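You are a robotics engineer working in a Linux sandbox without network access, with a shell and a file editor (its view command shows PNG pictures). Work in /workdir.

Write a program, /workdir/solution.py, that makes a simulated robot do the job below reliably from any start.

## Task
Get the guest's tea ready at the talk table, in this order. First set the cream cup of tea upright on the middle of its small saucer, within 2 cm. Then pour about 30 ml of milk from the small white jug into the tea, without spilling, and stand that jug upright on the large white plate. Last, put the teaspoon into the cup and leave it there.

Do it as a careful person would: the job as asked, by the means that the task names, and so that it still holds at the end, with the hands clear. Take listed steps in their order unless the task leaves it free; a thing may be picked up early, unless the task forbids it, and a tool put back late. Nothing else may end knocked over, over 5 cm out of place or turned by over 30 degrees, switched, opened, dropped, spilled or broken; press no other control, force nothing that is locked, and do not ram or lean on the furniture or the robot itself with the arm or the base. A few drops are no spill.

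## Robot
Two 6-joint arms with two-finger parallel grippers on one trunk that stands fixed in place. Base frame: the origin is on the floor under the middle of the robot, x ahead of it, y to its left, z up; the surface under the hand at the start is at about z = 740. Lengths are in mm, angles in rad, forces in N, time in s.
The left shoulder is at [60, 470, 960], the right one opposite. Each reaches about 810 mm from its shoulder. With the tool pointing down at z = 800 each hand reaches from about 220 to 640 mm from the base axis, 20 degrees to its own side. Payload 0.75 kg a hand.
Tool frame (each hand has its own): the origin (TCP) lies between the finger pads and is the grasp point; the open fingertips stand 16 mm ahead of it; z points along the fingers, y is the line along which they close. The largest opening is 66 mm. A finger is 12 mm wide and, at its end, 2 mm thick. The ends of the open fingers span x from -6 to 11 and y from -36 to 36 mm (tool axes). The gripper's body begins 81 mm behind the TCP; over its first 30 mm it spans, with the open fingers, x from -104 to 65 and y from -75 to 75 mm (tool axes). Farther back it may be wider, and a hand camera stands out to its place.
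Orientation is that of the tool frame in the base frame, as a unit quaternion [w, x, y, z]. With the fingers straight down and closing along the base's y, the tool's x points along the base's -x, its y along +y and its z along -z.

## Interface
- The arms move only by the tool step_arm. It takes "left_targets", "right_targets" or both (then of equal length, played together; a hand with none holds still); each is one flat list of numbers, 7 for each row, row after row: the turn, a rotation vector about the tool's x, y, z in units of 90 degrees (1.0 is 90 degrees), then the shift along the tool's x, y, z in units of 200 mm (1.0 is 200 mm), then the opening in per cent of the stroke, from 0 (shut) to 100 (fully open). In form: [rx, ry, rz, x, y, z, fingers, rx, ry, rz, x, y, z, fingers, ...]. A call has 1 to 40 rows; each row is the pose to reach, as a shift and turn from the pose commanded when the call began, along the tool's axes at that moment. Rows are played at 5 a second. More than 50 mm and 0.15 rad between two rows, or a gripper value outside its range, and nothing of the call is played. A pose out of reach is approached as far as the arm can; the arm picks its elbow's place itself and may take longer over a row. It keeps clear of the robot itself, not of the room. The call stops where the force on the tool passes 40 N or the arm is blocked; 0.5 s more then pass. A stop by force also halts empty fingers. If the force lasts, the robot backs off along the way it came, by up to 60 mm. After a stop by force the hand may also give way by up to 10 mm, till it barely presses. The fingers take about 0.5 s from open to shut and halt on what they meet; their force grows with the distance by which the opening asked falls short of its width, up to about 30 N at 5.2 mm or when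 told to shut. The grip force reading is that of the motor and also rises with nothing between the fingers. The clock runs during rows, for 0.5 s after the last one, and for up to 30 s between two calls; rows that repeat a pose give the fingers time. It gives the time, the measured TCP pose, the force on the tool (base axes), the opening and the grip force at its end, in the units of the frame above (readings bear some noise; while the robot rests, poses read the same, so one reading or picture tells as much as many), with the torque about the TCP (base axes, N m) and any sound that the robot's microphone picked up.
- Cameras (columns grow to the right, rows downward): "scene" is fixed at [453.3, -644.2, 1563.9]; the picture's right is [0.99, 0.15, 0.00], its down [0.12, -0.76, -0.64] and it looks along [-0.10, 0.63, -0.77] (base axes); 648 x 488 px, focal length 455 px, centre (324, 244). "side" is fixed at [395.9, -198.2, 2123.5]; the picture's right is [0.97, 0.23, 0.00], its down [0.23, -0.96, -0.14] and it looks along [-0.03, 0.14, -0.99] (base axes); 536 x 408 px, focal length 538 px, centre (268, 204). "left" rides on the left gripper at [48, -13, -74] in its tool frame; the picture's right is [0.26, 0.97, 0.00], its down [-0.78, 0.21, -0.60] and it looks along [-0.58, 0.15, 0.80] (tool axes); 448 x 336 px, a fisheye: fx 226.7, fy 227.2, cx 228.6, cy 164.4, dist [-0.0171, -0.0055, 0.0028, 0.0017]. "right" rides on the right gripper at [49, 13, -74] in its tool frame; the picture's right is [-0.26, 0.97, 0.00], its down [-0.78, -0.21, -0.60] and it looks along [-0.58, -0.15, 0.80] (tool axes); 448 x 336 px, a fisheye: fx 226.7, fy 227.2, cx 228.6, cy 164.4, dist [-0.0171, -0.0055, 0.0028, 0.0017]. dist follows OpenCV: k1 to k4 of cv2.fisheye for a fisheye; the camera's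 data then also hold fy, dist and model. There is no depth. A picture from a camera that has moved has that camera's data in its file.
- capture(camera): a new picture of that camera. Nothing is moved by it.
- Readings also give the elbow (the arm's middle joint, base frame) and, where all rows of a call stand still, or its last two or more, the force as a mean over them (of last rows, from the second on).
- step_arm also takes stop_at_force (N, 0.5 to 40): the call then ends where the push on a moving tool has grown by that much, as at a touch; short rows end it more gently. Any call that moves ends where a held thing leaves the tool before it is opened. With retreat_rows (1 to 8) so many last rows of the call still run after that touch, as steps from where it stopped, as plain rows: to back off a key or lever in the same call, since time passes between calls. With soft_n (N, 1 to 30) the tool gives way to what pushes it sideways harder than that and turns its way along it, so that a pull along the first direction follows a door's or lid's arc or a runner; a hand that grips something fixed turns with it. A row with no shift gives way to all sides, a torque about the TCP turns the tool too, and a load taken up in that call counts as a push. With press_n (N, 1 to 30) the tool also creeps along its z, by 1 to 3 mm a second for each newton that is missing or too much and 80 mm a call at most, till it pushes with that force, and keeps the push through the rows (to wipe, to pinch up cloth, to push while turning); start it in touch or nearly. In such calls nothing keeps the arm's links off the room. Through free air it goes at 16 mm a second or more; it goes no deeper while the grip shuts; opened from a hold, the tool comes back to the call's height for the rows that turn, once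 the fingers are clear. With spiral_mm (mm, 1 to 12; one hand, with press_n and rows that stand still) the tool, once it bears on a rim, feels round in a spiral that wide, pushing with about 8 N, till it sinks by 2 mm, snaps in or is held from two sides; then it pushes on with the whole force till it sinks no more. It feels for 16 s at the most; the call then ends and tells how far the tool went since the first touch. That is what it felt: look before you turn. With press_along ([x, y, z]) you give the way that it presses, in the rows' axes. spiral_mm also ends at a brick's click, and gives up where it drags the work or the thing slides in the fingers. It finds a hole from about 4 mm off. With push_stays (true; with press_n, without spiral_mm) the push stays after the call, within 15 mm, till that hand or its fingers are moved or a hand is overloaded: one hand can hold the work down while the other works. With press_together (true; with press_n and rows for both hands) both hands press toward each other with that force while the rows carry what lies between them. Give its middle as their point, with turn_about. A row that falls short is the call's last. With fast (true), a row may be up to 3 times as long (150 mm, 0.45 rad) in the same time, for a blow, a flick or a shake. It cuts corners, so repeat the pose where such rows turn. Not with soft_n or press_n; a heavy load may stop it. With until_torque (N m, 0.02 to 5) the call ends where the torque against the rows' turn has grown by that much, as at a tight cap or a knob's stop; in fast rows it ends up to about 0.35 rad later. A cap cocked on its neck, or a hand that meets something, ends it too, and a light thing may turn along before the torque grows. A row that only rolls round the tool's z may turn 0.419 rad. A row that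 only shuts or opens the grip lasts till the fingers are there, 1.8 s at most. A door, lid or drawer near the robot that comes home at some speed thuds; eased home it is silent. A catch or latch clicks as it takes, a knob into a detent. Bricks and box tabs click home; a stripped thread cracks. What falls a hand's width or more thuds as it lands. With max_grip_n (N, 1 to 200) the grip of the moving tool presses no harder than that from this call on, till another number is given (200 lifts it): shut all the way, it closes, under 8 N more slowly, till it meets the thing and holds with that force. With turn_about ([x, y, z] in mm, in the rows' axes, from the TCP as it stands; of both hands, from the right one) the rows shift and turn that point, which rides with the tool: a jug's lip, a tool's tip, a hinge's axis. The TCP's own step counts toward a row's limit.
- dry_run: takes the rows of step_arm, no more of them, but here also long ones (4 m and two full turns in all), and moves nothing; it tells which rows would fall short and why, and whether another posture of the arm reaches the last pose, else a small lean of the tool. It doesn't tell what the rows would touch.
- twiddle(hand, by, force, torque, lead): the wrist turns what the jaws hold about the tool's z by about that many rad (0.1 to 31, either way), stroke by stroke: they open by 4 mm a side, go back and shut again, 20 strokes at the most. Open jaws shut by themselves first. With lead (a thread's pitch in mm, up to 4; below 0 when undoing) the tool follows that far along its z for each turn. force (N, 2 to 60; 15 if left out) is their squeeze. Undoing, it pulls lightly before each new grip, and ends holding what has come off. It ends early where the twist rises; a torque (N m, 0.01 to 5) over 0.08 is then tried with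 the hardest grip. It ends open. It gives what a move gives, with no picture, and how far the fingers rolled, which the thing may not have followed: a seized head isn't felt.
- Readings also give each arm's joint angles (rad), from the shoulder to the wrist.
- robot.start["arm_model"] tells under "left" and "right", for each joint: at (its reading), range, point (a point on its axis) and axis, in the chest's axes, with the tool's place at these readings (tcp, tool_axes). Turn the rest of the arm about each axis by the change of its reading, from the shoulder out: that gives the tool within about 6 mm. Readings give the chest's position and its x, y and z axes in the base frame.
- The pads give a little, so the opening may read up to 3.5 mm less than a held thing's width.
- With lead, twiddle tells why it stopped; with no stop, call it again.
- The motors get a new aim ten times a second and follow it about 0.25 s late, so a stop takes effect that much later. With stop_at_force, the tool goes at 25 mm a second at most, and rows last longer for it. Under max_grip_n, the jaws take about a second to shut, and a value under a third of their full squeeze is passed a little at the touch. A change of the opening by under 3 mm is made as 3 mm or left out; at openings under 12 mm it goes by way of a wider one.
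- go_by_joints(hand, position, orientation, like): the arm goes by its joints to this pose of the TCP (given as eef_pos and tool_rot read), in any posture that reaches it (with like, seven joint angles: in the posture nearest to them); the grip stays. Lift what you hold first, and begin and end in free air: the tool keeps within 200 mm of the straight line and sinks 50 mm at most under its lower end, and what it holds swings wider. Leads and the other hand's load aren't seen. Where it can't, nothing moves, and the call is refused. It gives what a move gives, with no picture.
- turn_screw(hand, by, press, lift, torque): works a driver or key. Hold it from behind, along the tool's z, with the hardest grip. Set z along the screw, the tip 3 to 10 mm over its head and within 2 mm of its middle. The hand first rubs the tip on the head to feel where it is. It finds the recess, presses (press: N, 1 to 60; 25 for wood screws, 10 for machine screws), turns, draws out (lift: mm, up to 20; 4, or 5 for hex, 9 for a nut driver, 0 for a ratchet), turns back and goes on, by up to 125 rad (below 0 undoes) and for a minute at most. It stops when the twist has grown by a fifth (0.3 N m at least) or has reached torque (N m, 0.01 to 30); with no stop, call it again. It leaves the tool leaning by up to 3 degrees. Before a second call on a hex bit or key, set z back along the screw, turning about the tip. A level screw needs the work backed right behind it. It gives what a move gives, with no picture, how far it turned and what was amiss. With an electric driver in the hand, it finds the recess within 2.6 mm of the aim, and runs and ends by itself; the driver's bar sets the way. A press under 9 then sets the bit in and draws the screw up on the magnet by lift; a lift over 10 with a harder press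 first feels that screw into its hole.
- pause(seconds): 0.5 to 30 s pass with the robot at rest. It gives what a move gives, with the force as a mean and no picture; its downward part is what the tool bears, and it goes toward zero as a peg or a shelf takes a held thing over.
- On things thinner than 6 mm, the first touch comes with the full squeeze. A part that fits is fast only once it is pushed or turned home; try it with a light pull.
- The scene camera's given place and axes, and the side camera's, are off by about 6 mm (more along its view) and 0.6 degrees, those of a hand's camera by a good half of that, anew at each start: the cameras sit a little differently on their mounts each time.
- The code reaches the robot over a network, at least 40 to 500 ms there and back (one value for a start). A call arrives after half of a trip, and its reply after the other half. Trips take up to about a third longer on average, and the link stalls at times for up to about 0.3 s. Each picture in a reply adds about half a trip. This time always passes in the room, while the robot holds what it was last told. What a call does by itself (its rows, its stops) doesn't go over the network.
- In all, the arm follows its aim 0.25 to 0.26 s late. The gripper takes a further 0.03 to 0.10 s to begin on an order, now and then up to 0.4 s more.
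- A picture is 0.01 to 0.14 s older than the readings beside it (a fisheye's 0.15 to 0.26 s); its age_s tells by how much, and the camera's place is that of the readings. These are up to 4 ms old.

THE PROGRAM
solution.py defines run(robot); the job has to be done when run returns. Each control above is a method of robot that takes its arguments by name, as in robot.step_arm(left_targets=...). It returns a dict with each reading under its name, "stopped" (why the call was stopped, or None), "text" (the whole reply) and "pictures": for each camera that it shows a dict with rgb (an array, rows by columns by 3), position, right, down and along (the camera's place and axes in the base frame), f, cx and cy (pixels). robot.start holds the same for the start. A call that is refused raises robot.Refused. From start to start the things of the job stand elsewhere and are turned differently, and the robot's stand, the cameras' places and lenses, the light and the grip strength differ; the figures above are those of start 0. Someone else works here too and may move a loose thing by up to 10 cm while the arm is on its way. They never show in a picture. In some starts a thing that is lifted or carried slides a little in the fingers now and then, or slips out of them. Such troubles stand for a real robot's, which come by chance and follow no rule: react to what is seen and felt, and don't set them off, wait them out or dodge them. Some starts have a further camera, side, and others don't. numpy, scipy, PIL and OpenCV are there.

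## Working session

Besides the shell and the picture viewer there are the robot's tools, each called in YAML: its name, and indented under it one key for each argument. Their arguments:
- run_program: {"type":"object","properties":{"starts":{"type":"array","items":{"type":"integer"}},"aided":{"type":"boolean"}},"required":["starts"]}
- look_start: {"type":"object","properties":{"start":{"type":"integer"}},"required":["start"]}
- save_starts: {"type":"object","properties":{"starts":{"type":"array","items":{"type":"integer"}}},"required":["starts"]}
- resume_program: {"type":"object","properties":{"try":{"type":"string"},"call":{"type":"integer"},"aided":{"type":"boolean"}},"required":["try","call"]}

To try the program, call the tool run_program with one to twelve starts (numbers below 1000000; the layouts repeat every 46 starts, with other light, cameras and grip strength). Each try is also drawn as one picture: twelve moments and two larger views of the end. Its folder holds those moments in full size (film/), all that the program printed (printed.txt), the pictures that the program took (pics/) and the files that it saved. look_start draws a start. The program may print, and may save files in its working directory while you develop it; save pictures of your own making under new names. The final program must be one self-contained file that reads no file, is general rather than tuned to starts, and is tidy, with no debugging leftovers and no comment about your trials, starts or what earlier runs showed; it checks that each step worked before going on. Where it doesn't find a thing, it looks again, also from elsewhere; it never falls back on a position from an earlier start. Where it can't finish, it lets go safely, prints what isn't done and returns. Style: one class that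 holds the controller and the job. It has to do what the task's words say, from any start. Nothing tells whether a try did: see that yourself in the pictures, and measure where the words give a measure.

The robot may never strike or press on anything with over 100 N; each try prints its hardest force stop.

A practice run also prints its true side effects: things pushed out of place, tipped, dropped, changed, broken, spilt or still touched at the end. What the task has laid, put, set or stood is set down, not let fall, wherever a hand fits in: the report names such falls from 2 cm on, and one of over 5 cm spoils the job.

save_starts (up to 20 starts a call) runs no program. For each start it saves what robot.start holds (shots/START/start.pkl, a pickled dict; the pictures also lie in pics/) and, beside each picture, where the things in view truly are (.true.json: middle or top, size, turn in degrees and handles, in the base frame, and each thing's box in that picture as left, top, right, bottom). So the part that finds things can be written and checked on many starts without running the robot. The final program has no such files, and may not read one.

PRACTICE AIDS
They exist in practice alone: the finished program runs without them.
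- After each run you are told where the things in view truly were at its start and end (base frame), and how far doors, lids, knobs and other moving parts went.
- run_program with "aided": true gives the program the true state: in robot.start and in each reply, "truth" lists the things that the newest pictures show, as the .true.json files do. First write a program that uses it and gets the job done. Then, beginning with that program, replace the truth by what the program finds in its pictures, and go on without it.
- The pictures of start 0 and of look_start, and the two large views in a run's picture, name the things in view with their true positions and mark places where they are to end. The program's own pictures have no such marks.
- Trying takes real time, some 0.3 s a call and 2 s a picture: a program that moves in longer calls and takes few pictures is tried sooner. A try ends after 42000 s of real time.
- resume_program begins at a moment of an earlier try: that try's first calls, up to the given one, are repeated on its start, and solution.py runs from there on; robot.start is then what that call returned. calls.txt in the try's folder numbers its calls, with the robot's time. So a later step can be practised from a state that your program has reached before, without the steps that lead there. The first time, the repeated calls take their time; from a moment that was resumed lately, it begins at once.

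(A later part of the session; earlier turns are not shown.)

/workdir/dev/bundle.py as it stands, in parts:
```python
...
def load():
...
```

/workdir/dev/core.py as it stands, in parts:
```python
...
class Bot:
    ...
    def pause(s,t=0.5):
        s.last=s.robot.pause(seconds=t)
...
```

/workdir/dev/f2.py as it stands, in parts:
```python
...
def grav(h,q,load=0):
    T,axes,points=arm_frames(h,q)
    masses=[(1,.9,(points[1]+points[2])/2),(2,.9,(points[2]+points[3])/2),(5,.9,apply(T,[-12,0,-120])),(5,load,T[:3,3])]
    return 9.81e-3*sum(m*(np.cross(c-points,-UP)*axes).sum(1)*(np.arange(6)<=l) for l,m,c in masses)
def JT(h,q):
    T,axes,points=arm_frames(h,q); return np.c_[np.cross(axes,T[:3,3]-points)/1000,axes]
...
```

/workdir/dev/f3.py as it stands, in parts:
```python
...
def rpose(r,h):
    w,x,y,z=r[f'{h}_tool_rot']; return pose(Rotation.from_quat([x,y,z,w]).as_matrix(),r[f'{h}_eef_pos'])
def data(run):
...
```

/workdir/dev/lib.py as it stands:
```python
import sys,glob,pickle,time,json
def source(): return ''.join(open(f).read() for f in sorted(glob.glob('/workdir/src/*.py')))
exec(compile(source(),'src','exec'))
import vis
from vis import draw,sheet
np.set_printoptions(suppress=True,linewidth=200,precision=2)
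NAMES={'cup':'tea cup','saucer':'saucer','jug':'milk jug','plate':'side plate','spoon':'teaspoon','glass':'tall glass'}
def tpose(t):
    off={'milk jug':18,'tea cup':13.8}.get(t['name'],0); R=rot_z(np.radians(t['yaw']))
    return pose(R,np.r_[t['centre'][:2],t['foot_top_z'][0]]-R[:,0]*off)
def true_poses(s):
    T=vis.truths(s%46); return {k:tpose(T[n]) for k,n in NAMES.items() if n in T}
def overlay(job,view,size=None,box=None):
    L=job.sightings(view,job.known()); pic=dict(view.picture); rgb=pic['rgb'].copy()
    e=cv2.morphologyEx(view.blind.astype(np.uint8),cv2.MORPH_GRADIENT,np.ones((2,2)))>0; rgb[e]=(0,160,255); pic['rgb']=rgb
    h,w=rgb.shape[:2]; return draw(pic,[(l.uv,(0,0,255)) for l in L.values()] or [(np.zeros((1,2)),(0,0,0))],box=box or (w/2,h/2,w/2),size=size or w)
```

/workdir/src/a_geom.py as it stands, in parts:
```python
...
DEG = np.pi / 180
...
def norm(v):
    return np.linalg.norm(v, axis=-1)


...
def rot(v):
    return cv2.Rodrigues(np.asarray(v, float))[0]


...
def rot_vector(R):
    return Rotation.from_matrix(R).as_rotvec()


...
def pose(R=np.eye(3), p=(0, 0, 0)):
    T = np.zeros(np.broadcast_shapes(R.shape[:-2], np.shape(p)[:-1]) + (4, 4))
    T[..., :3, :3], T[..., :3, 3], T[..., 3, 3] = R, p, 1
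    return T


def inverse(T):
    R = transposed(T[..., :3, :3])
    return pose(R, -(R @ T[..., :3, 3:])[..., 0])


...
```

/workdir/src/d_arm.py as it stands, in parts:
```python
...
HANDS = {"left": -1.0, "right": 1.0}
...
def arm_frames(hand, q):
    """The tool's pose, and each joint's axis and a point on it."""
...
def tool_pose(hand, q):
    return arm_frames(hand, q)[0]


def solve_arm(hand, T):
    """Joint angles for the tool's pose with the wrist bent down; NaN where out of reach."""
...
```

```bash
cd /workdir; export OMP_NUM_THREADS=1; cat dev/f1.py dev/f6.py; python3 dev/f1.py 017_start4 right 128 167; tail -22 runs/017_start4/trace.txt | cut -c1-170
```

```text
from lib import *
L=pickle.load(open(glob.glob('/workdir/runs/'+sys.argv[1]+'*')[0]+'/log.pkl','rb')); h=sys.argv[2]
for i,e in enumerate(L):
    if int(sys.argv[3])<=i<=int(sys.argv[4]) and (e['call']=='pause' or f'{h}_targets' in e['args']):
        r=e['r']; q=np.delete(r[f'{h}_joint angles'],2); f=np.array(r[f'{h}_contact_force'])
        print(i,e['call'][:5],len(e['args'].get(f'{h}_targets',[]))//7,f"t{r['time_s']:.0f}",'q',q,'F',f,f'{norm(f):.0f}','T',np.array(r[f'{h}_ft_torque']),'STOP' if r['stopped'] else '')
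from f3 import *
L=pickle.load(open(glob.glob('/workdir/runs/'+sys.argv[1]+'*')[0]+'/log.pkl','rb')); h=sys.argv[2]; cmd=rpose(L[0]['r'],h); q0=None
for i,e in enumerate(L):
    r=e['r']
    if f'{h}_targets' in e['args']:
        rows=np.array(e['args'][f'{h}_targets']).reshape(-1,7); C=np.array([cmd@pose(rot(w[:3]*90*DEG),w[3:6]*200) for w in rows])
        if i in eval(sys.argv[3]):
            Q=(solve_arm(h,np.vstack([cmd[None],C]))-q0)/DEG; q1=np.delete(r[f'{h}_joint angles'],2)
            print(i,'q',q0,(r['stopped'] or '')[:17],'end',((q1-q0)/DEG).round(1))
            for k in(1,2,4): print('   j',k,Q[:12,k].round(1))
        cmd=rpose(r,h) if r['stopped'] else C[-1]
    if f'{h}_joint angles' in r: q0=np.delete(r[f'{h}_joint angles'],2)
128 step_ 8 t287 q [0.81 0.74 1.06 0.32 0.74 0.16] F [ -3.5  -2.2 -11.8] 13 T [ 0.29 -0.2  -0.12] 
129 step_ 8 t290 q [0.8  0.79 1.06 0.35 0.71 0.12] F [-4.8 -4.5  0.4] 7 T [-0.36  0.34  0.14] 
130 step_ 8 t292 q [0.79 0.78 0.99 0.35 0.76 0.13] F [ -2.4  -2.3 -12.3] 13 T [ 0.3  -0.2  -0.11] 
131 step_ 7 t294 q [0.78 0.82 1.   0.39 0.7  0.09] F [-1.  -0.1  1.2] 2 T [-0.32  0.24  0.12] 
132 step_ 7 t296 q [0.77 0.82 0.94 0.41 0.76 0.1 ] F [ -7.9  -5.3 -10.8] 14 T [ 0.28 -0.14 -0.13] 
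133 step_ 7 t298 q [0.76 0.86 0.94 0.44 0.73 0.05] F [-12.9 -10.7   0.1] 17 T [-0.36  0.3   0.16] 
134 step_ 8 t301 q [0.75 0.86 0.87 0.43 0.79 0.07] F [ -8.5  -6.7 -10.7] 15 T [ 0.26 -0.15 -0.13] 
135 step_ 7 t303 q [0.73 0.91 0.87 0.47 0.75 0.03] F [-20.4 -17.4  -1. ] 27 T [-0.29  0.23  0.12] 
136 step_ 9 t305 q [0.73 0.91 0.79 0.48 0.81 0.04] F [ -4.   -2.9 -12.5] 13 T [ 0.21 -0.2  -0.19] 
137 step_ 8 t308 q [ 0.72  0.95  0.79  0.52  0.77 -0.  ] F [-12.3 -10.3  -1.2] 16 T [-0.38  0.35  0.22] 
138 pause 0 t309 q [ 0.72  0.95  0.79  0.52  0.77 -0.  ] F [-11.3  -8.4   0.1] 14 T [-0.35  0.28  0.18] 
142 pause 0 t330 q [ 0.71  0.95  0.79  0.52  0.76 -0.  ] F [-6.8 -4.9 -1.7] 9 T [-0.15  0.1   0.  ] 
144 pause 0 t331 q [ 0.71  0.95  0.79  0.52  0.76 -0.  ] F [-5.9 -3.9 -1. ] 7 T [-0.14  0.1   0.02] 
146 step_ 12 t335 q [0.71 0.95 0.79 0.5  0.78 0.02] F [8.4 7.  0. ] 11 T [-0.24  0.43  0.18] STOP
149 step_ 7 t353 q [0.73 0.95 0.79 0.45 0.81 0.07] F [7.4 6.1 0.7] 10 T [-0.1   0.32  0.11] STOP
150 step_ 11 t356 q [0.73 0.95 0.77 0.43 0.84 0.1 ] F [ 11.2  11.3 -17.1] 23 T [ 0.26 -0.19 -0.2 ] 
151 step_ 4 t358 q [0.73 0.95 0.76 0.42 0.85 0.1 ] F [10.5  7.6  0.2] 13 T [-0.19  0.45  0.14] STOP
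152 step_ 11 t361 q [0.73 0.95 0.73 0.41 0.89 0.13] F [ 22.8  19.7 -19.3] 36 T [ 0.2  -0.23 -0.14] 
153 pause 0 t362 q [0.73 0.95 0.73 0.41 0.89 0.13] F [ 23.9  21.1 -17.8] 37 T [ 0.19 -0.22 -0.1 ] 
155 step_ 9 t364 q [0.73 0.95 0.73 0.4  0.89 0.13] F [5.4 5.5 0.3] 8 T [-0.37  0.26  0.14] STOP
156 step_ 11 t366 q [0.73 0.95 0.72 0.4  0.91 0.13] F [9.7 7.3 1.7] 12 T [-0.4   0.29  0.17] STOP
157 step_ 11 t369 q [0.73 0.95 0.67 0.38 0.97 0.16] F [ 21.6  19.9 -19.1] 35 T [ 0.3  -0.22 -0.11] 
158 pause 0 t370 q [0.73 0.95 0.67 0.38 0.97 0.16] F [ 24.9  21.4 -17.4] 37 T [ 0.25 -0.18 -0.13] 
160 step_ 9 t373 q [0.73 0.95 0.67 0.38 0.97 0.16] F [0.  0.5 0.8] 1 T [-0.14 -0.08 -0.01] STOP
161 step_ 11 t375 q [0.73 0.95 0.65 0.38 0.99 0.17] F [10.2 10.   1.5] 14 T [-0.44  0.3   0.15] STOP
162 step_ 10 t377 q [0.73 0.95 0.57 0.37 1.06 0.2 ] F [-23.1 -20.6  -9.4] 32 T [ 0.33 -0.22 -0.11] 
163 step_ 9 t379 q [0.73 0.95 0.58 0.36 1.07 0.2 ] F [5.1 4.  1.1] 7 T [-0.41  0.3   0.14] STOP
164 step_ 9 t380 q [0.73 0.95 0.58 0.36 1.07 0.2 ] F [9.3 9.6 2.4] 14 T [-0.38  0.3   0.14] STOP
165 step_ 9 t382 q [0.73 0.95 0.6  0.35 1.08 0.2 ] F [-16.7 -15.9  -6.8] 24 T [-0.09  0.26  0.04] STOP
166 step_ 9 t383 q [0.73 0.95 0.62 0.35 1.07 0.2 ] F [10.   8.5  1.6] 13 T [-0.18  0.32  0.1 ] STOP
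154 CARRY jug [430.  -30.4 767.7] risk0
155 STOP stopped in row 2 (right hand): the force on the tool passed its limit at 40 N (the readings are from after the stop); the commanded pose is now the measured one
155 HITCH the right arm stopped: stopped in row 2 (right hand): the force on the tool passed its limit at 40 N (the readings are from after the stop); the commanded pose 
156 STOP stopped in row 5 (right hand): the force on the tool passed its limit at 40 N (the readings are from after the stop); the commanded pose is now the measured one
159 scene confirm cup55 sau52 jug53 pla82 spo66 gla80 | jug [538.3  57.2 864.1] y88 t31.5 | d[3.3 0.2 3.1] y87 t30 
159 CARRY jug [430.  -30.5 767.7] risk0
160 STOP stopped in row 2 (right hand): the force on the tool passed its limit at 40 N (the readings are from after the stop); the commanded pose is now the measured one
160 HITCH the right arm stopped: stopped in row 2 (right hand): the force on the tool passed its limit at 40 N (the readings are from after the stop); the commanded pose 
161 STOP stopped in row 6 (right hand): the force on the tool passed its limit at 40 N (the readings are from after the stop); the commanded pose is now the measured one
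161 HITCH the right arm stopped: stopped in row 6 (right hand): the force on the tool passed its limit at 40 N (the readings are from after the stop); the commanded pose 
162 CARRY jug [380. -60. 770.] risk0
163 STOP stopped in row 4 (right hand): the force on the tool passed its limit at 40 N (the readings are from after the stop); the commanded pose is now the measured one
163 HITCH the right arm stopped: stopped in row 4 (right hand): the force on the tool passed its limit at 40 N (the readings are from after the stop); the commanded pose 
163 CARRY jug [380. -60. 770.] risk0
164 STOP stopped in row 3 (right hand): the force on the tool passed its limit at 40 N (the readings are from after the stop); the commanded pose is now the measured one
164 HITCH the right arm stopped: stopped in row 3 (right hand): the force on the tool passed its limit at 40 N (the readings are from after the stop); the commanded pose 
164 CARRY jug [380. -60. 770.] risk0
165 STOP stopped in row 4 (right hand): the force on the tool passed its limit at 40 N (the readings are from after the stop); the commanded pose is now the measured one
165 HITCH the right arm stopped: stopped in row 4 (right hand): the force on the tool passed its limit at 40 N (the readings are from after the stop); the commanded pose 
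165 CARRY jug [380. -60. 770.] risk0
166 STOP stopped in row 3 (right hand): the force on the tool passed its limit at 40 N (the readings are from after the stop); the commanded pose is now the measured one
166 HITCH the right arm stopped: stopped in row 3 (right hand): the force on the tool passed its limit at 40 N (the readings are from after the stop); the commanded pose 
```

```bash
cd /workdir; export OMP_NUM_THREADS=1; python3 dev/f1.py 017_start7 right 60 268 | awk '{print}' | grep -E "STOP| (2[5-9]|3[0-9]) T" | cut -c1-110; python3 dev/f6.py 017_start4 right "[146,149,150,152]"; cat dev/f3.py
```

```text
89 step_ 11 t190 q [ 0.72  0.97  0.96 -0.58  0.78 -1.94] F [-18.9 -17.4  -0.5] 26 T [ 0.07 -0.24  0.25] 
97 step_ 3 t205 q [ 0.75  1.01  0.88 -0.64  0.89 -1.77] F [-17.9 -18.2   3.2] 26 T [ 0.32 -0.07  0.22] 
108 step_ 7 t224 q [ 0.55  0.61  0.91 -0.46  1.26 -1.61] F [22.5 13.9  3.3] 27 T [ 0.12 -0.35  0.23] 
155 step_ 34 t333 q [ 0.63  0.73  1.13  0.32  1.35 -2.01] F [-19.4 -14.7  -4.2] 25 T [ 0.21 -0.26 -0.16] 
161 step_ 7 t345 q [ 0.7   0.85  0.92  0.27  1.56 -2.32] F [-20.4 -17.5  -3.4] 27 T [-0.11  0.2  -0.06] 
169 step_ 9 t361 q [ 0.74  0.83  0.89  0.21  1.57 -2.42] F [18.4 15.5 -5.4] 25 T [-0.29  0.38  0.08] 
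188 step_ 26 t405 q [ 0.65  0.45  0.99 -0.28  1.57  0.98] F [-18.1 -15.8 -10.2] 26 T [ 0.34 -0.28  0.2 ] 
192 step_ 6 t412 q [ 0.79  0.59  0.84 -0.3   1.59  1.09] F [-17.7 -19.   -7. ] 27 T [-0.04  0.24  0.03] 
196 step_ 6 t420 q [ 0.93  0.71  0.7  -0.34  1.61  1.21] F [-16.4 -24.   -8.6] 30 T [-0.09  0.25 -0.05] 
232 step_ 8 t488 q [0.78 0.72 1.12 0.19 0.6  0.03] F [-18.4 -18.2  -4.1] 26 T [ 0.32 -0.15 -0.07] 
251 step_ 13 t538 q [ 0.65  1.01  0.76  0.5   0.61 -0.23] F [-8.6 -6.  -0.7] 11 T [-0.08 -0.21 -0.13] STOP
255 step_ 7 t558 q [ 0.66  1.01  0.73  0.45  0.63 -0.19] F [-20.5 -15.9  -5.5] 27 T [ 0.25 -0.22 -0.2 ] 
257 step_ 7 t562 q [ 0.69  1.01  0.71  0.36  0.69 -0.1 ] F [-18.7 -11.9  -2.4] 22 T [-0.05 -0.12 -0.1 ] STOP
258 step_ 11 t564 q [ 0.69  1.01  0.68  0.34  0.74 -0.08] F [ 14.5  11.  -18.6] 26 T [ 0.25 -0.19 -0.16] 
259 pause 0 t566 q [ 0.69  1.01  0.68  0.34  0.74 -0.08] F [ 22.6  20.1 -15.3] 34 T [ 0.1  -0.09 -0.08] 
261 step_ 8 t568 q [ 0.69  1.01  0.68  0.34  0.74 -0.07] F [11.2  9.3  1.2] 15 T [-0.44  0.38  0.14] STOP
262 step_ 11 t569 q [ 0.69  1.01  0.68  0.34  0.75 -0.07] F [10.5  8.9  0.3] 14 T [-0.43  0.34  0.13] STOP
263 step_ 11 t572 q [ 0.69  1.01  0.64  0.32  0.8  -0.04] F [ 19.2  16.2 -18.5] 31 T [ 0.27 -0.19 -0.08] 
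264 step_ 4 t573 q [ 0.69  1.01  0.63  0.32  0.8  -0.03] F [ 3.1  1.9 -0.2] 4 T [-0.08 -0.04 -0.03] STOP
265 step_ 11 t576 q [ 0.69  1.    0.57  0.3   0.87 -0.01] F [10.7  8.5  1.4] 14 T [-0.28  0.16  0.1 ] STOP
266 step_ 10 t578 q [ 0.73  1.    0.54  0.26  0.96 -0.04] F [-25.3 -21.9  -4.5] 34 T [-0.48  0.31  0.17] STOP
267 step_ 8 t579 q [ 0.72  1.    0.57  0.27  0.95 -0.04] F [-3.2 -2.3 -3.2] 5 T [-0.3   0.27  0.1 ] STOP
268 step_ 8 t580 q [ 0.72  1.    0.57  0.26  0.97 -0.04] F [ 0.3 -0.3 -0.1] 0 T [-0.3   0.41  0.14] STOP
146 q [ 0.71  0.95  0.79  0.52  0.76 -0.  ] stopped in row 8  end [ 0.  -0.1  0.1 -1.3  1.1  1.5]
   j 1 [-1.2 -3.4 -3.6 -4.  -4.4 -4.9 -5.3 -5.7 -5.9 -6.  -6.  -6. ]
   j 2 [ 0.7 -0.  -0.  -0.  -0.  -0.  -0.  -0.  -0.  -0.  -0.  -0. ]
   j 4 [-1.1 -1.1 -0.5 -0.3 -0.1  0.2  0.4  0.6  0.7  0.8  0.8  0.8]
149 q [0.71 0.96 0.8  0.5  0.78 0.02] stopped in row 7  end [ 0.8 -0.1 -0.2 -2.5  1.6  2.6]
   j 1 [-0.3 -3.6 -4.4 -5.2 -5.5 -5.5 -5.5 -5.5]
   j 2 [0.1 0.1 0.1 0.1 0.1 0.1 0.1 0.1]
   j 4 [-0.2 -0.4  0.4  1.1  1.5  1.5  1.5  1.5]
150 q [0.73 0.95 0.79 0.45 0.81 0.07]  end [ 0.1  0.  -1.2 -1.1  1.6  1.6]
   j 1 [-0.1 -0.1 -1.8 -3.5 -3.7 -4.  -4.2 -4.3 -4.3 -4.3 -4.3 -4.3]
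   j 2 [ 0.2 -0.2 -0.4 -0.5 -0.8 -1.3 -1.7 -1.9 -2.1 -2.1 -2.1 -2.1]
   j 4 [-0.  -0.6 -0.4 -0.2  0.3  0.9  1.4  1.8  1.9  1.9  1.9  1.9]
152 q [0.73 0.95 0.76 0.42 0.85 0.1 ]  end [ 0.  -0.1 -2.1 -0.7  2.4  1.3]
   j 1 [-0.2 -0.2 -2.2 -4.3 -4.5 -4.7 -4.8 -4.9 -5.  -5.  -5.  -5. ]
   j 2 [ 0.3 -0.8 -0.9 -1.1 -1.5 -2.  -2.5 -2.8 -2.9 -2.9 -2.9 -2.9]
   j 4 [-0.1  0.3  0.4  0.6  1.2  1.8  2.4  2.8  2.9  2.9  2.9  2.9]
from f2 import *
def rpose(r,h):
    w,x,y,z=r[f'{h}_tool_rot']; return pose(Rotation.from_quat([x,y,z,w]).as_matrix(),r[f'{h}_eef_pos'])
def data(run):
    L=pickle.load(open(run+'/log.pkl','rb')); cmd={h:rpose(L[0]['r'],h) for h in HANDS}; out=[]; prev={h:np.delete(L[0]['r'][f'{h}_joint angles'],2) for h in HANDS}
    for i,e in enumerate(L):
        r=e['r']
        if 'left_joint angles' not in r: continue
        for h in HANDS:
            q=np.delete(r[f'{h}_joint angles'],2)
            if f'{h}_targets' in e['args']:
                row=np.array(e['args'][f'{h}_targets'][-7:]); cmd[h]=rpose(r,h) if r['stopped'] else cmd[h]@pose(rot(row[:3]*90*DEG),row[3:6]*200)
            if i and not r['stopped']:
                w=r[f'{h}_grip_width']; load=.37 if 2<w<10 and i<len(L)-30 else 0
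                if f'{h}_targets' in e['args']: out.append(Record(i=i,h=h,q=q,dq=q-prev[h],e=q-solve_arm(h,cmd[h]),F=np.array(r[f'{h}_contact_force']),M=np.array(r[f'{h}_ft_torque']),g=grav(h,q,0),gl=grav(h,q,load)-grav(h,q,0),load=load))
            prev[h]=q
    return [d for d in out if np.isfinite(d.e).all()]
def models(h,q):
    T,axes,points=arm_frames(h,q); J=JT(h,q); W=np.c_[np.cross(axes,points[4]-points)/1000,axes]
    out={'full':np.linalg.inv(J)[:3],'pinvF':np.linalg.pinv(J[:,:3]),'arm3':np.c_[np.linalg.inv(J[:3,:3]),np.zeros((3,3))]}
    for lam in(.02,.05,.1): out[f'dls{lam}']=np.linalg.solve(J.T@J+lam**2*np.eye(6),J.T)[:3]
    return out
if __name__=='__main__':
  for run in sorted(glob.glob('/workdir/runs/01[2-9]*'))[::2]+['/workdir/runs/014_start12']:
    D=data(run); print(run[-12:],len(D))
    for m in models('left',D[0].q):
        X=np.vstack([np.c_[models(d.h,d.q)[m]*d.e,(models(d.h,d.q)[m]*d.g)[:,1:3],[0,0,-9.81*d.load]] for d in D]); y=np.concatenate([d.F for d in D])
        k=np.linalg.lstsq(X,y,rcond=None)[0]; print('  ',m,(y-X@k).std().round(2),'of',y.std().round(1),k)
```

```bash
cd /workdir; export OMP_NUM_THREADS=1; cat dev/f2.py | head -12; cat > dev/f7.py <<'E'
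from f3 import *
for run in sorted(glob.glob('/workdir/runs/01[1-9]*')):
    if not os.path.exists(run+'/log.pkl'): continue
    try: D=data(run)
    except Exception as e: continue
    if len(D)<30: continue
    for h in HANDS:
        out=[]
        for j,sg in((1,-1),(1,1),(2,-1),(2,1)):
            S=[d for d in D if d.h==h and sg*d.dq[j]>0.02]
            if len(S)<4: continue
            t=np.array([abs(d.g[j]+d.gl[j]) for d in S]); e=np.array([d.e[j]/DEG for d in S]); k=np.polyfit(t,e,1)
            out.append(f'j{j}{"-+"[sg>0]} n{len(S)} {k[1]:.2f}+{k[0]:.3f}t sd{(e-np.polyval(k,t)).std():.2f} max{np.abs(e).max():.1f}@{t[np.abs(e).argmax()]:.0f}')
        print(run[-11:],h[0],' | '.join(out))
E
cd dev; sed -i '1a import os' f7.py; python3 f7.py; python3 f3.py | grep -E "start|full|dls0.02" | head -20
```

```text
from lib import *
def grav(h,q,load=0):
    T,axes,points=arm_frames(h,q)
    masses=[(1,.9,(points[1]+points[2])/2),(2,.9,(points[2]+points[3])/2),(5,.9,apply(T,[-12,0,-120])),(5,load,T[:3,3])]
    return 9.81e-3*sum(m*(np.cross(c-points,-UP)*axes).sum(1)*(np.arange(6)<=l) for l,m,c in masses)
def JT(h,q):
    T,axes,points=arm_frames(h,q); return np.c_[np.cross(axes,T[:3,3]-points)/1000,axes]
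def data(run):
    L=pickle.load(open(run+'/log.pkl','rb')); prev={h:np.delete(L[0]['r'][f'{h}_joint angles'],2) for h in HANDS}; out=[]
    for i,e in enumerate(L):
        r=e['r']
        if 'left_joint angles' not in r: continue
012_start14 l 
012_start14 r j1- n20 -16.49+0.929t sd2.71 max14.9@7 | j1+ n27 -23.41+1.681t sd2.80 max22.9@5 | j2- n23 28.29+1.889t sd4.00 max41.8@3 | j2+ n20 45.90+-3.615t sd3.28 max40.8@3
/013_start3 l j1- n4 -30.26+2.192t sd3.53 max24.8@3 | j1+ n5 -7.43+-0.334t sd5.32 max17.4@8 | j2+ n5 -7.52+13.880t sd1.06 max48.7@4
/013_start3 r j1- n6 -43.36+2.386t sd2.36 max33.8@4 | j1+ n5 -66.53+5.460t sd1.24 max30.3@7 | j2- n4 84.02+-9.785t sd2.79 max52.6@4 | j2+ n5 -76.30+30.305t sd8.23 max57.1@4
014_start12 l j1- n20 0.20+0.174t sd0.83 max3.1@11 | j1+ n26 -1.30+0.145t sd0.52 max2.7@10 | j2- n22 -0.93+0.209t sd0.50 max1.3@4 | j2+ n16 -0.34+0.005t sd0.28 max0.8@6
014_start12 r j1- n10 0.02+0.133t sd0.76 max2.4@12 | j1+ n9 -1.39+0.086t sd0.19 max1.0@10 | j2- n9 -0.68+0.255t sd0.45 max1.3@4 | j2+ n12 -1.56+0.387t sd0.35 max0.8@4
/014_start4 l j1- n16 0.15+0.145t sd0.74 max3.1@12 | j1+ n16 -2.15+0.209t sd0.42 max1.6@6 | j2- n14 -0.49+0.150t sd0.47 max0.8@4 | j2+ n15 -0.20+0.033t sd0.21 max0.4@4
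/014_start4 r j1- n9 -0.30+0.182t sd1.02 max3.1@12 | j1+ n7 -1.28+0.142t sd0.09 max0.4@13 | j2- n6 0.05+0.075t sd0.42 max0.8@5 | j2+ n10 -0.42+0.112t sd0.65 max1.4@4
/017_start4 l j1- n12 -0.36+0.304t sd0.38 max3.2@12 | j1+ n15 -1.33+0.146t sd0.17 max0.7@13 | j2- n14 -0.67+0.084t sd0.61 max1.4@4 | j2+ n12 -0.33+-0.073t sd0.70 max2.1@4
/017_start4 r j1- n8 -0.15+0.262t sd0.93 max3.6@12 | j1+ n16 -1.22+0.131t sd0.17 max0.6@11 | j2- n18 0.44+-0.013t sd0.44 max1.1@4 | j2+ n9 -0.89+0.109t sd0.37 max0.8@5
/017_start7 l j1- n9 -0.26+0.249t sd0.40 max3.1@11 | j1+ n8 -1.11+0.071t sd0.12 max0.8@8 | j2- n7 0.10+0.026t sd0.49 max0.7@4 | j2+ n8 -0.98+0.207t sd0.16 max0.5@4
/017_start7 r j1- n27 -0.14+0.248t sd0.60 max3.3@12 | j1+ n39 -1.47+0.137t sd0.18 max0.6@10 | j2- n42 0.09+0.028t sd0.35 max1.2@4 | j2+ n31 -0.56+0.016t sd0.36 max1.0@4
/012_start14 113
   full 7.17 of 7.3 [-0.79 -5.25 -0.26 -0.52  1.32  1.28 -0.16  0.07  0.87]
   dls0.02 7.17 of 7.3 [-0.9  -5.23 -0.3  -0.52  1.4   1.36 -0.16  0.07  0.88]
s/013_start0 9
   full 4.0 of 5.6 [ -7.45 -23.13  -8.23 -42.39   0.15   3.75  -2.45   1.64   0.  ]
   dls0.02 4.0 of 5.6 [ -7.67 -23.29  -8.32 -43.95   0.17   3.87  -2.47   1.66   0.  ]
/014_start12 120
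   full 5.12 of 7.8 [  31.9    81.87   93.93   -2.88 -181.5   -27.91   -0.24   -0.14    0.42]
   dls0.02 5.1 of 7.8 [  34.28   86.18   99.72   -2.24 -183.76  -30.08   -0.24   -0.14    0.4 ]Traceback (most recent call last):
  File "/workdir/dev/f3.py", line 25, in <module>
    D=data(run); print(run[-12:],len(D))
  File "/workdir/dev/f3.py", line 5, in data
    L=pickle.load(open(run+'/log.pkl','rb')); cmd={h:rpose(L[0]['r'],h) for h in HANDS}; out=[]; prev={h:np.delete(L[0]['r'][f'{h}_joint angles'],2) for h in HANDS}
                  ~~~~^^^^^^^^^^^^^^^^^^^^^
FileNotFoundError: [Errno 2] No such file or directory: '/workdir/runs/015_start12/log.pkl'
```

```bash
cd /workdir/dev; export OMP_NUM_THREADS=1; cat > f8.py <<'E'
from f3 import *
np.set_printoptions(precision=2,suppress=True,linewidth=200)
D=data(glob.glob('/workdir/runs/'+sys.argv[1]+'*')[0])
for d in D:
    if d.h==sys.argv[2] and int(sys.argv[3])<=d.i<=int(sys.argv[4]):
        t=JT(d.h,d.q)@np.r_[d.F,d.M]; print(d.i,'q',d.q[1:3],'dq',(d.dq/DEG)[:3].round(1),'e',(d.e/DEG)[:3],'tau',t[[0,1,2,4]],'g',d.g[1:3].round(1),'gl',d.gl[1:3].round(1),f'F{norm(d.F):.0f}')
E
python3 f8.py 017_start4 right 100 163
```

```text
102 q [0.93 0.87] dq [-0.1  0.1  0. ] e [ 0.08  0.05 -0.33] tau [ 0.9  -2.34 -0.67  0.64] g [10.   3.9] gl [2.1 1. ] F6
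103 q [0.91 0.83] dq [ 0.  -1.3 -2.1] e [ 0.08  3.52 -0.19] tau [ 0.14  6.69  3.31 -0.43] g [9.9 3.9] gl [2.  1.1] F12
104 q [0.91 0.82] dq [ 0.  -0.3 -0.6] e [ 0.08  3.75 -0.82] tau [-0.63  4.88  0.58 -2.25] g [9.9 3.9] gl [2.  1.1] F15
111 q [0.85 0.82] dq [ 0.5 -2.8  0.1] e [-0.13  3.56 -0.94] tau [-2.64  1.06 -4.75 -5.92] g [9.8 4. ] gl [2.  1.1] F29
112 q [0.86 0.9 ] dq [0.3 0.6 4.8] e [-0.09  0.56 -0.58] tau [-0.98 -1.05 -1.88 -1.09] g [9.8 3.9] gl [2.  1.1] F8
113 q [0.81 0.91] dq [ 0.1 -3.4  0.3] e [-0.35  3.14 -0.18] tau [-1.42  3.89 -0.81 -3.17] g [9.6 3.9] gl [2.  1.1] F17
114 q [0.81 0.99] dq [0.7 0.2 4.5] e [-0.2   0.22 -0.3 ] tau [-0.62 -1.64 -1.67 -0.49] g [9.6 3.9] gl [2.  1.1] F6
115 q [0.77 0.99] dq [ 0.2 -2.1  0.1] e [-0.32  3.07  0.1 ] tau [-1.37  5.25  1.3  -1.73] g [9.5 3.9] gl [2.  1.1] F13
116 q [0.78 1.04] dq [0.7 0.3 3.2] e [-0.13  0.5  -0.84] tau [-0.68 -1.21 -1.36 -0.37] g [9.5 3.9] gl [2.  1.1] F5
117 q [0.73 1.05] dq [ 0.3 -2.4  0.5] e [-0.06  2.96 -0.14] tau [-1.65  2.46 -3.36 -4.5 ] g [9.3 3.9] gl [2.  1.1] F23
118 q [0.73 1.12] dq [0.3 0.  3.9] e [-0.12  0.35 -0.44] tau [ 0.07 -0.1   0.42  0.54] g [9.3 3.9] gl [2.  1.1] F2
119 q [0.7  1.12] dq [ 0.3 -1.8 -0.1] e [-0.3   2.93  0.26] tau [-0.95  4.53  0.16 -2.3 ] g [9.2 3.9] gl [2.  1.1] F14
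120 q [0.7  1.18] dq [ 0.7 -0.2  3.1] e [-0.19  2.76 -0.48] tau [-1.91  1.79 -4.83 -4.71] g [9.1 3.9] gl [1.9 1.1] F27
121 q [0.46 1.61] dq [ 21.9 -14.   24.8] e [-0.06 -0.02  0.46] tau [-0.19  2.24  4.94  2.8 ] g [7.9 3.8] gl [1.8 1.2] F12
122 q [0.69 1.23] dq [ 18.   13.3 -21.4] e [-0.14  0.09  0.43] tau [-0.63  4.33  7.93  4.34] g [9.3 4. ] gl [2.1 1.2] F24
127 q [0.74 1.14] dq [-7.4  2.9 -5.2] e [0.06 0.27 0.45] tau [1.05 2.49 4.9  3.13] g [9.7 4.3] gl [2.3 1.4] F16
128 q [0.74 1.06] dq [-0.2 -0.4 -4.2] e [0.22 2.91 0.38] tau [0.71 7.53 5.35 1.58] g [9.8 4.4] gl [2.4 1.5] F13
129 q [0.79 1.06] dq [-0.6  2.9 -0.1] e [ 0.14  0.45 -0.44] tau [0.63 0.71 1.92 1.57] g [9.9 4.3] gl [2.4 1.5] F7
130 q [0.78 0.99] dq [-0.3 -0.3 -3.9] e [0.28 2.94 0.24] tau [0.11 7.95 5.4  1.47] g [10.   4.4] gl [2.4 1.5] F13
131 q [0.82 1.  ] dq [-0.6  2.4  0.3] e [ 0.36  0.42 -0.35] tau [ 0.58 -0.35  0.08  0.44] g [10.1  4.3] gl [2.4 1.5] F2
132 q [0.82 0.94] dq [-0.8  0.  -3.5] e [0.27 2.37 0.52] tau [1.52 7.44 6.12 2.41] g [10.2  4.4] gl [2.4 1.5] F14
133 q [0.86 0.94] dq [-0.6  2.1 -0.1] e [ 0.2   0.33 -0.02] tau [1.87 1.54 4.08 3.23] g [10.3  4.4] gl [2.5 1.5] F17
134 q [0.86 0.87] dq [-0.4  0.  -4. ] e [0.36 2.29 0.5 ] tau [1.13 7.5  6.27 2.59] g [10.3  4.4] gl [2.5 1.5] F15
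135 q [0.91 0.87] dq [-1.   2.6 -0.1] e [ 0.16  0.57 -0.19] tau [2.32 2.93 6.35 4.8 ] g [10.4  4.4] gl [2.5 1.5] F27
136 q [0.91 0.79] dq [-0.5  0.  -4.4] e [0.15 3.32 0.08] tau [0.48 8.57 5.83 1.76] g [10.5  4.5] gl [2.5 1.5] F13
137 q [0.95 0.79] dq [-0.6  2.3  0.3] e [ 0.2   0.64 -0.5 ] tau [1.53 2.42 4.12 3.22] g [10.6  4.4] gl [0. 0.] F16
150 q [0.95 0.77] dq [ 0.1  0.  -1.2] e [0.11 4.32 0.85] tau [-0.54 10.23  3.48 -1.28] g [10.6  4.4] gl [0. 0.] F23
152 q [0.95 0.73] dq [ 0.  -0.1 -2.1] e [0.08 4.85 0.86] tau [-2.36 11.08  1.91 -3.5 ] g [10.6  4.4] gl [0. 0.] F36
157 q [0.95 0.67] dq [ 0.  -0.1 -2.8] e [-0.01  5.21  0.78] tau [-1.63 11.33  2.3  -3.48] g [10.6  4.4] gl [0. 0.] F35
162 q [0.95 0.57] dq [ 0.   0.2 -4.5] e [-0.02  0.3   0.14] tau [1.89 6.59 7.87 5.8 ] g [10.6  4.4] gl [0. 0.] F32
```

```bash
cd /workdir/dev; export OMP_NUM_THREADS=1; cat > f8.py <<'E'
from f3 import *
import f3
np.set_printoptions(precision=2,suppress=True,linewidth=200)
def tau(d):
    T,axes,points=arm_frames(d.h,d.q); return (np.cross(axes,points[4]-points)/1000@d.F)[:3]
if __name__=='__main__':
  D=data(glob.glob('/workdir/runs/'+sys.argv[1]+'*')[0])
  for d in D:
    if d.h==sys.argv[2] and int(sys.argv[3])<=d.i<=int(sys.argv[4]) and (len(sys.argv)<6 or d.e[1]>2*DEG):
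        print(d.i,'q',d.q[1:3],'dq',(d.dq/DEG)[1:3].round(1),'e',(d.e/DEG)[1:3],'tau',tau(d)[1:].round(1),f'g{d.g[1]:.1f}+{grav(d.h,d.q,.37)[1]-d.g[1]:.1f}',f'F{norm(d.F):.0f}')
E
python3 f8.py 017_start7 right 205 268 up; echo; python3 f8.py 014_start12 left 150 330 up | tail -22
```

```text
214 q [0.8  1.04] dq [-1.6 -1.8] e [2.88 0.23] tau [6.7 3.6] g9.6+2.1 F12
215 q [0.79 1.04] dq [-0.4 -0.2] e [2.84 0.29] tau [6.7 2.7] g9.6+2.1 F13
220 q [0.79 0.97] dq [-0.3 -3.8] e [2.44 0.26] tau [5.1 2.2] g9.8+2.2 F9
222 q [0.84 0.95] dq [ 0.  -1.6] e [2.29 0.1 ] tau [4.4 3.4] g10.0+2.3 F13
225 q [0.81 0.94] dq [-1.6 -0.3] e [ 3.18 -0.3 ] tau [6.3 1.3] g10.0+2.3 F20
227 q [0.78 1.  ] dq [-2.  0.] e [ 3.1  -0.17] tau [7.2 1.6] g9.8+2.3 F21
229 q [0.75 1.06] dq [-1.5  0. ] e [ 3.34 -0.29] tau [6.9 3.3] g9.7+2.2 F13
234 q [0.77 1.04] dq [ 0.  -5.4] e [2.57 0.12] tau [5.4 3.8] g10.0+2.5 F13
236 q [0.81 0.96] dq [-0.5 -4.4] e [3.18 0.11] tau [6.4 3.6] g10.2+2.5 F12
238 q [0.86 0.9 ] dq [-0.1 -4.1] e [2.28 0.07] tau [ 4.5 -0.1] g10.4+2.6 F23
240 q [0.91 0.83] dq [-0.2 -4. ] e [3.21 0.22] tau [7.1 3.7] g10.5+2.6 F13
242 q [0.95 0.76] dq [-0.2 -4.2] e [2.4  0.12] tau [5.1 3.7] g10.7+2.6 F16
258 q [1.01 0.68] dq [-0.1 -2. ] e [4.19 0.74] tau [12.2  4.9] g10.8+2.6 F26
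263 q [1.01 0.64] dq [-0.1 -2.1] e [4.59 1.17] tau [13.  5.] g10.8+2.6 F31

167 q [0.75 1.42] dq [-8. -2.] e [2.82 0.65] tau [5.9 2.8] g9.3+2.3 F12
186 q [1.   0.77] dq [0.  3.2] e [ 3.26 -0.76] tau [6.  0.3] g10.7+2.5 F33
187 q [0.99 0.78] dq [-0.1  0.5] e [ 3.15 -0.75] tau [5.2 2.4] g10.6+2.5 F9
194 q [0.97 0.67] dq [-2.4 -6. ] e [ 3.15 -1.27] tau [4.4 2.4] g10.6+2.5 F8
195 q [0.96 0.67] dq [-0.2  0. ] e [ 2.92 -1.27] tau [3.6 0.1] g10.6+2.5 F25
225 q [1.02 0.68] dq [ 1.6 -3.6] e [ 2.65 -1.05] tau [ 4.4 -0.2] g10.2+2.0 F34
226 q [0.71 1.34] dq [-17.3  37.9] e [ 2.17 -0.61] tau [ 3.8 -1.4] g9.1+2.1 F22
237 q [0.69 1.61] dq [-7.1  1.1] e [ 2.18 -0.48] tau [ 3.8 -0.4] g8.7+2.3 F14
238 q [0.69 1.61] dq [0. 0.] e [ 2.18 -0.48] tau [ 3.6 -0.2] g8.7+2.3 F13
```

View /workdir/runs/017_start4/film.png

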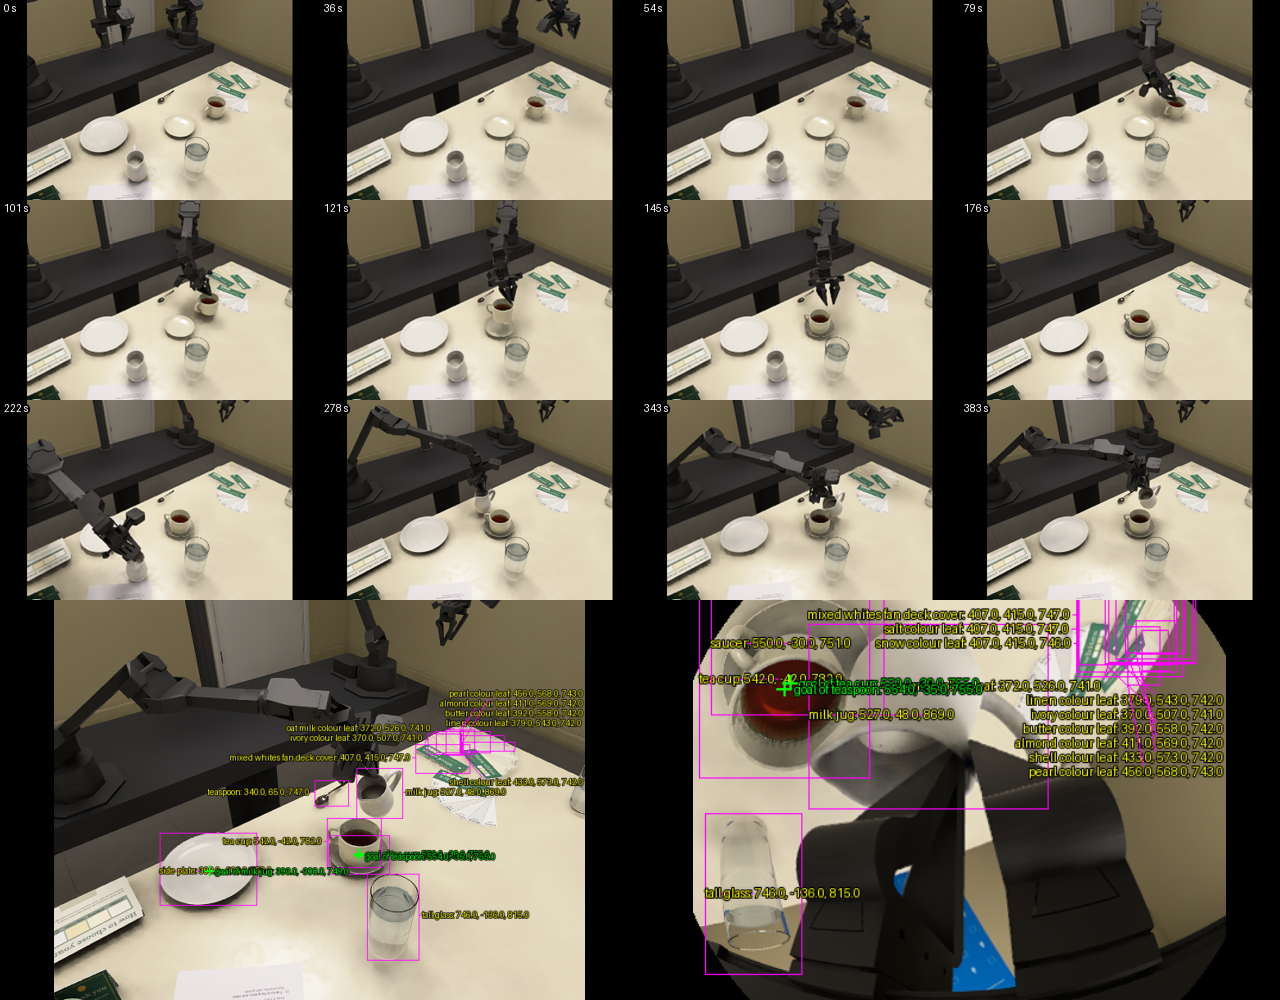

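```bash
cd /workdir/dev; export OMP_NUM_THREADS=1; python3 - <<'E' > /tmp/cmd.txt
from f3 import *
L=pickle.load(open('/workdir/runs/017_start4/log.pkl','rb')); h='right'; cmd=rpose(L[0]['r'],h)
for e in L[:138]:
    if f'{h}_targets' in e['args']:
        row=np.array(e['args'][f'{h}_targets'][-7:]); cmd=cmd@pose(rot(row[:3]*90*DEG),row[3:6]*200)
print('CMD=np.array(',cmd.tolist(),')')
E
cat > x7.py <<'E'
def run(robot):
    np.set_printoptions(precision=2,suppress=True,linewidth=200)
    h='right'; S=Record(cmd=CMD,r=robot.start)
    J=lambda: np.delete(S.r[f'{h}_joint angles'],2)
    def go(tag,d,n=10):
        q=J(); goal=q+np.array(d)*DEG; P=tool_pose(h,np.linspace(solve_arm(h,S.cmd),goal,n+1)[1:]); P=np.concatenate([P,P[-1:],P[-1:],P[-1:]]); st=inverse(S.cmd)@P
        S.r=robot.step_arm(right_targets=np.c_[rot_vector(st[:,:3,:3])/(90*DEG),st[:,:3,3]/200,np.zeros(len(st))].ravel().tolist())
        w,x,y,z=S.r[f'{h}_tool_rot']; S.cmd=pose(Rotation.from_quat([x,y,z,w]).as_matrix(),S.r[f'{h}_eef_pos']) if S.r['stopped'] else P[-1]
        T,axes,points=arm_frames(h,J()); F=np.array(S.r[f'{h}_contact_force']); tau=np.cross(axes,points[4]-points)/1000@F
        print(tag,'q',J()[[1,2,4]],'dq',((J()-q)/DEG)[1:3].round(1),'e',((J()-goal)/DEG)[1:3].round(1),'tau',tau[1:3].round(1),f'F{norm(F):.0f}','STOP'*bool(S.r['stopped']))
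    go('waist',[8,-1,0,0,0,0])
    go('lift',[0,-4.2,-1,0,0,0]); go('lift',[0,-4.8,-1.2,0,0,0])
    go('sink',[0,1,1.5,0,0,0]); S.r=robot.pause(seconds=30)
    go('lift after rest',[0,-4.2,-1,0,0,0]); go('lift',[0,-4.8,-1.2,0,0,0])
    go('elbow',[0,-1,6,0,0,0]); go('lift',[0,-4.5,-1,0,0,0])
    for k in range(3): go('wrist',[0,-1,0,0,12,0]); go('lift',[0,-4.5,-1,0,0,0])
    S.r=robot.pause(seconds=30); go('lift after rest',[0,-4.5,-1,0,0,0])
E
cd ..; cat src/a_geom.py src/d_arm.py /tmp/cmd.txt dev/x7.py > solution.py; sed -n '136,140p' runs/017_start4/calls.txt | cut -c1-100
```

```text
136 305.4 s step_arm
137 307.7 s step_arm
138 309.0 s pause
139 309.2 s capture
140 319.3 s step_arm
```

resume_program:
  try: "017_start4"
  call: 137
  aided: true

```text
start 4: the program ran to its end; ended at 417 s after 17 calls; force stops 3, the hardest at 40 N; side effects: milk jug is still touched; picture: runs/018_start4/film.png
truly, at the start (base frame, mm): tea cup middle [579.0, 150.0, 777.0], turned -90.0 degrees; saucer middle [550.0, -30.0, 751.0], turned 37.0 degrees; milk jug middle [616.0, -289.0, 790.0], turned 153.0 degrees; side plate middle [393.0, -308.0, 750.0], turned -157.0 degrees; teaspoon middle [340.0, 65.0, 747.0], turned -74.0 degrees; mixed whites fan deck cover middle [407.0, 415.0, 747.0], turned to 0.0 degrees (shut 0.0, open 360.0); salt colour leaf middle [407.0, 415.0, 747.0], turned to 0.0 degrees (shut 0.0, open 360.0); snow colour leaf middle [407.0, 415.0, 746.0], turned to 0.0 degrees (shut 0.0, open 360.0); chalk colour leaf middle [407.0, 415.0, 744.0], turned to 0.0 degrees (shut 0.0, open 360.0); almond colour leaf middle [407.0, 415.0, 743.0], turned to 0.0 degrees (shut 0.0, open 360.0); oat milk colour leaf middle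 [407.0, 415.0, 742.0], turned to 0.0 degrees (shut 0.0, open 360.0); mixed whites fan deck middle [407.0, 415.0, 745.0], turned -180.0 degrees; paper colour leaf middle [524.0, 351.0, 743.0], turned to 0.0 degrees (shut 0.0, open 360.0); dove colour leaf middle [536.0, 338.0, 742.0], turned to 0.0 degrees (shut 0.0, open 360.0); cool whites fan deck cover middle [517.0, 368.0, 743.0], turned to 0.0 degrees (shut 0.0, open 360.0); mist colour leaf middle [550.0, 328.0, 742.0], turned to 0.0 degrees (shut 0.0, open 360.0)
truly, at the end (base frame, mm): tea cup middle [542.0, -41.0, 782.0], turned -149.0 degrees; saucer middle [550.0, -30.0, 751.0], turned 37.0 degrees; milk jug middle [368.0, 43.0, 938.0], turned 107.0 degrees; side plate middle [393.0, -308.0, 750.0], turned -157.0 degrees; teaspoon middle [340.0, 65.0, 747.0], turned -74.0 degrees; oat milk colour leaf middle [372.0, 526.0, 741.0], turned to -0.0 degrees (shut 0.0, open 360.0); linen colour leaf middle [379.0, 543.0, 742.0], turned to -0.0 degrees (shut 0.0, open 360.0); ivory colour leaf middle [370.0, 507.0, 741.0], turned to -0.0 degrees (shut 0.0, open 360.0); butter colour leaf middle [392.0, 558.0, 742.0], turned to -0.0 degrees (shut 0.0, open 360.0); almond colour leaf middle [411.0, 569.0, 742.0], turned to -0.0 degrees (shut 0.0, open 360.0); shell colour leaf middle [433.0, 573.0, 742.0], turned to -0.0 degrees (shut 0.0, open 360.0); pearl colour leaf middle [456.0, 568.0, 743.0], turned to 0.0 degrees (shut 0.0, open 360.0); mixed whites fan deck cover middle [407.0, 415.0, 747.0], turned to 0.0 degrees (shut 0.0, open 360.0); mixed whites fan deck middle [407.0, 415.0, 745.0], turned -180.0 degrees; chalk colour leaf middle [477.0, 554.0, 743.0], turned to 0.0 degrees (shut 0.0, open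 360.0); wool colour leaf middle [490.0, 533.0, 743.0], turned to 0.0 degrees (shut 0.0, open 360.0)
truly, parts that move: mixed whites fan deck cover turns from 0 (shut) to 360 (open) degrees: 0 at the start, 0 to 0 on the way, 0 at the end; salt colour leaf turns from 0 (shut) to 360 (open) degrees: 0 at the start, 0 to 0 on the way, 0 at the end; snow colour leaf turns from 0 (shut) to 360 (open) degrees: 0 at the start, 0 to 0 on the way, 0 at the end; chalk colour leaf turns from 0 (shut) to 360 (open) degrees: 0 at the start, 0 to 0 on the way, 0 at the end; almond colour leaf turns from 0 (shut) to 360 (open) degrees: 0 at the start, 0 to 0 on the way, -0 at the end; oat milk colour leaf turns from 0 (shut) to 360 (open) degrees: 0 at the start, 0 to 0 on the way, -0 at the end; paper colour leaf turns from 0 (shut) to 360 (open) degrees: 0 at the start, 0 to 0 on the way, 0 at the end; dove colour leaf turns from 0 (shut) to 360 (open) degrees: 0 at the start, 0 to 0 on the way, 0 at the end
waist q [0.95 0.8  0.77] dq [0.  0.1] e [1.  0.1] tau [1.2 0.8] F3 
lift q [0.95 0.77 0.79] dq [ 0.  -1.7] e [ 4.2 -0.7] tau [ 1. -0.] F6 STOP
lift q [0.94 0.75 0.79] dq [-0.1 -1. ] e [4.7 0.2] tau [12.   4.7] F26 
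sink q [0.94 0.75 0.79] dq [0. 0.] e [-1.  -1.5] tau [0.8 0.5] F2 STOP
lift after rest q [0.95 0.73 0.81] dq [ 0.  -1.1] e [ 4.2 -0.1] tau [9.8 2.7] F32 
lift q [0.95 0.73 0.81] dq [-0.1 -0.4] e [4.7 0.8] tau [ 0.7 -0.5] F10 STOP
elbow q [0.95 0.82 0.81] dq [-0.1  5.3] e [ 0.9 -0.7] tau [ 2.2 -0.5] F17 
lift q [0.92 0.8  0.83] dq [-1.7 -1.3] e [ 2.8 -0.3] tau [6.7 1.1] F27 
wrist q [0.91 0.8  1.03] dq [-0.2  0.1] e [0.8 0.1] tau [3.6 1.5] F7 
lift q [0.88 0.78 1.04] dq [-2.1 -0.9] e [2.4 0.1] tau [6.5 1.1] F26 
wrist q [0.87 0.79 1.24] dq [-0.1  0.1] e [0.9 0.1] tau [4.5 0.4] F22 
lift q [0.84 0.76 1.25] dq [-2.1 -1.2] e [ 2.4 -0.2] tau [6.7 1.3] F26 
wrist q [0.84 0.76 1.45] dq [-0.1  0. ] e [0.9 0. ] tau [3.2 2.1] F9 
lift q [0.8  0.74 1.46] dq [-1.9 -1.5] e [ 2.6 -0.5] tau [6.6 3.7] F12 
lift after rest q [0.74 0.72 1.46] dq [-2.8 -0.5] e [1.7 0.5] tau [6.5 0.3] F39
```

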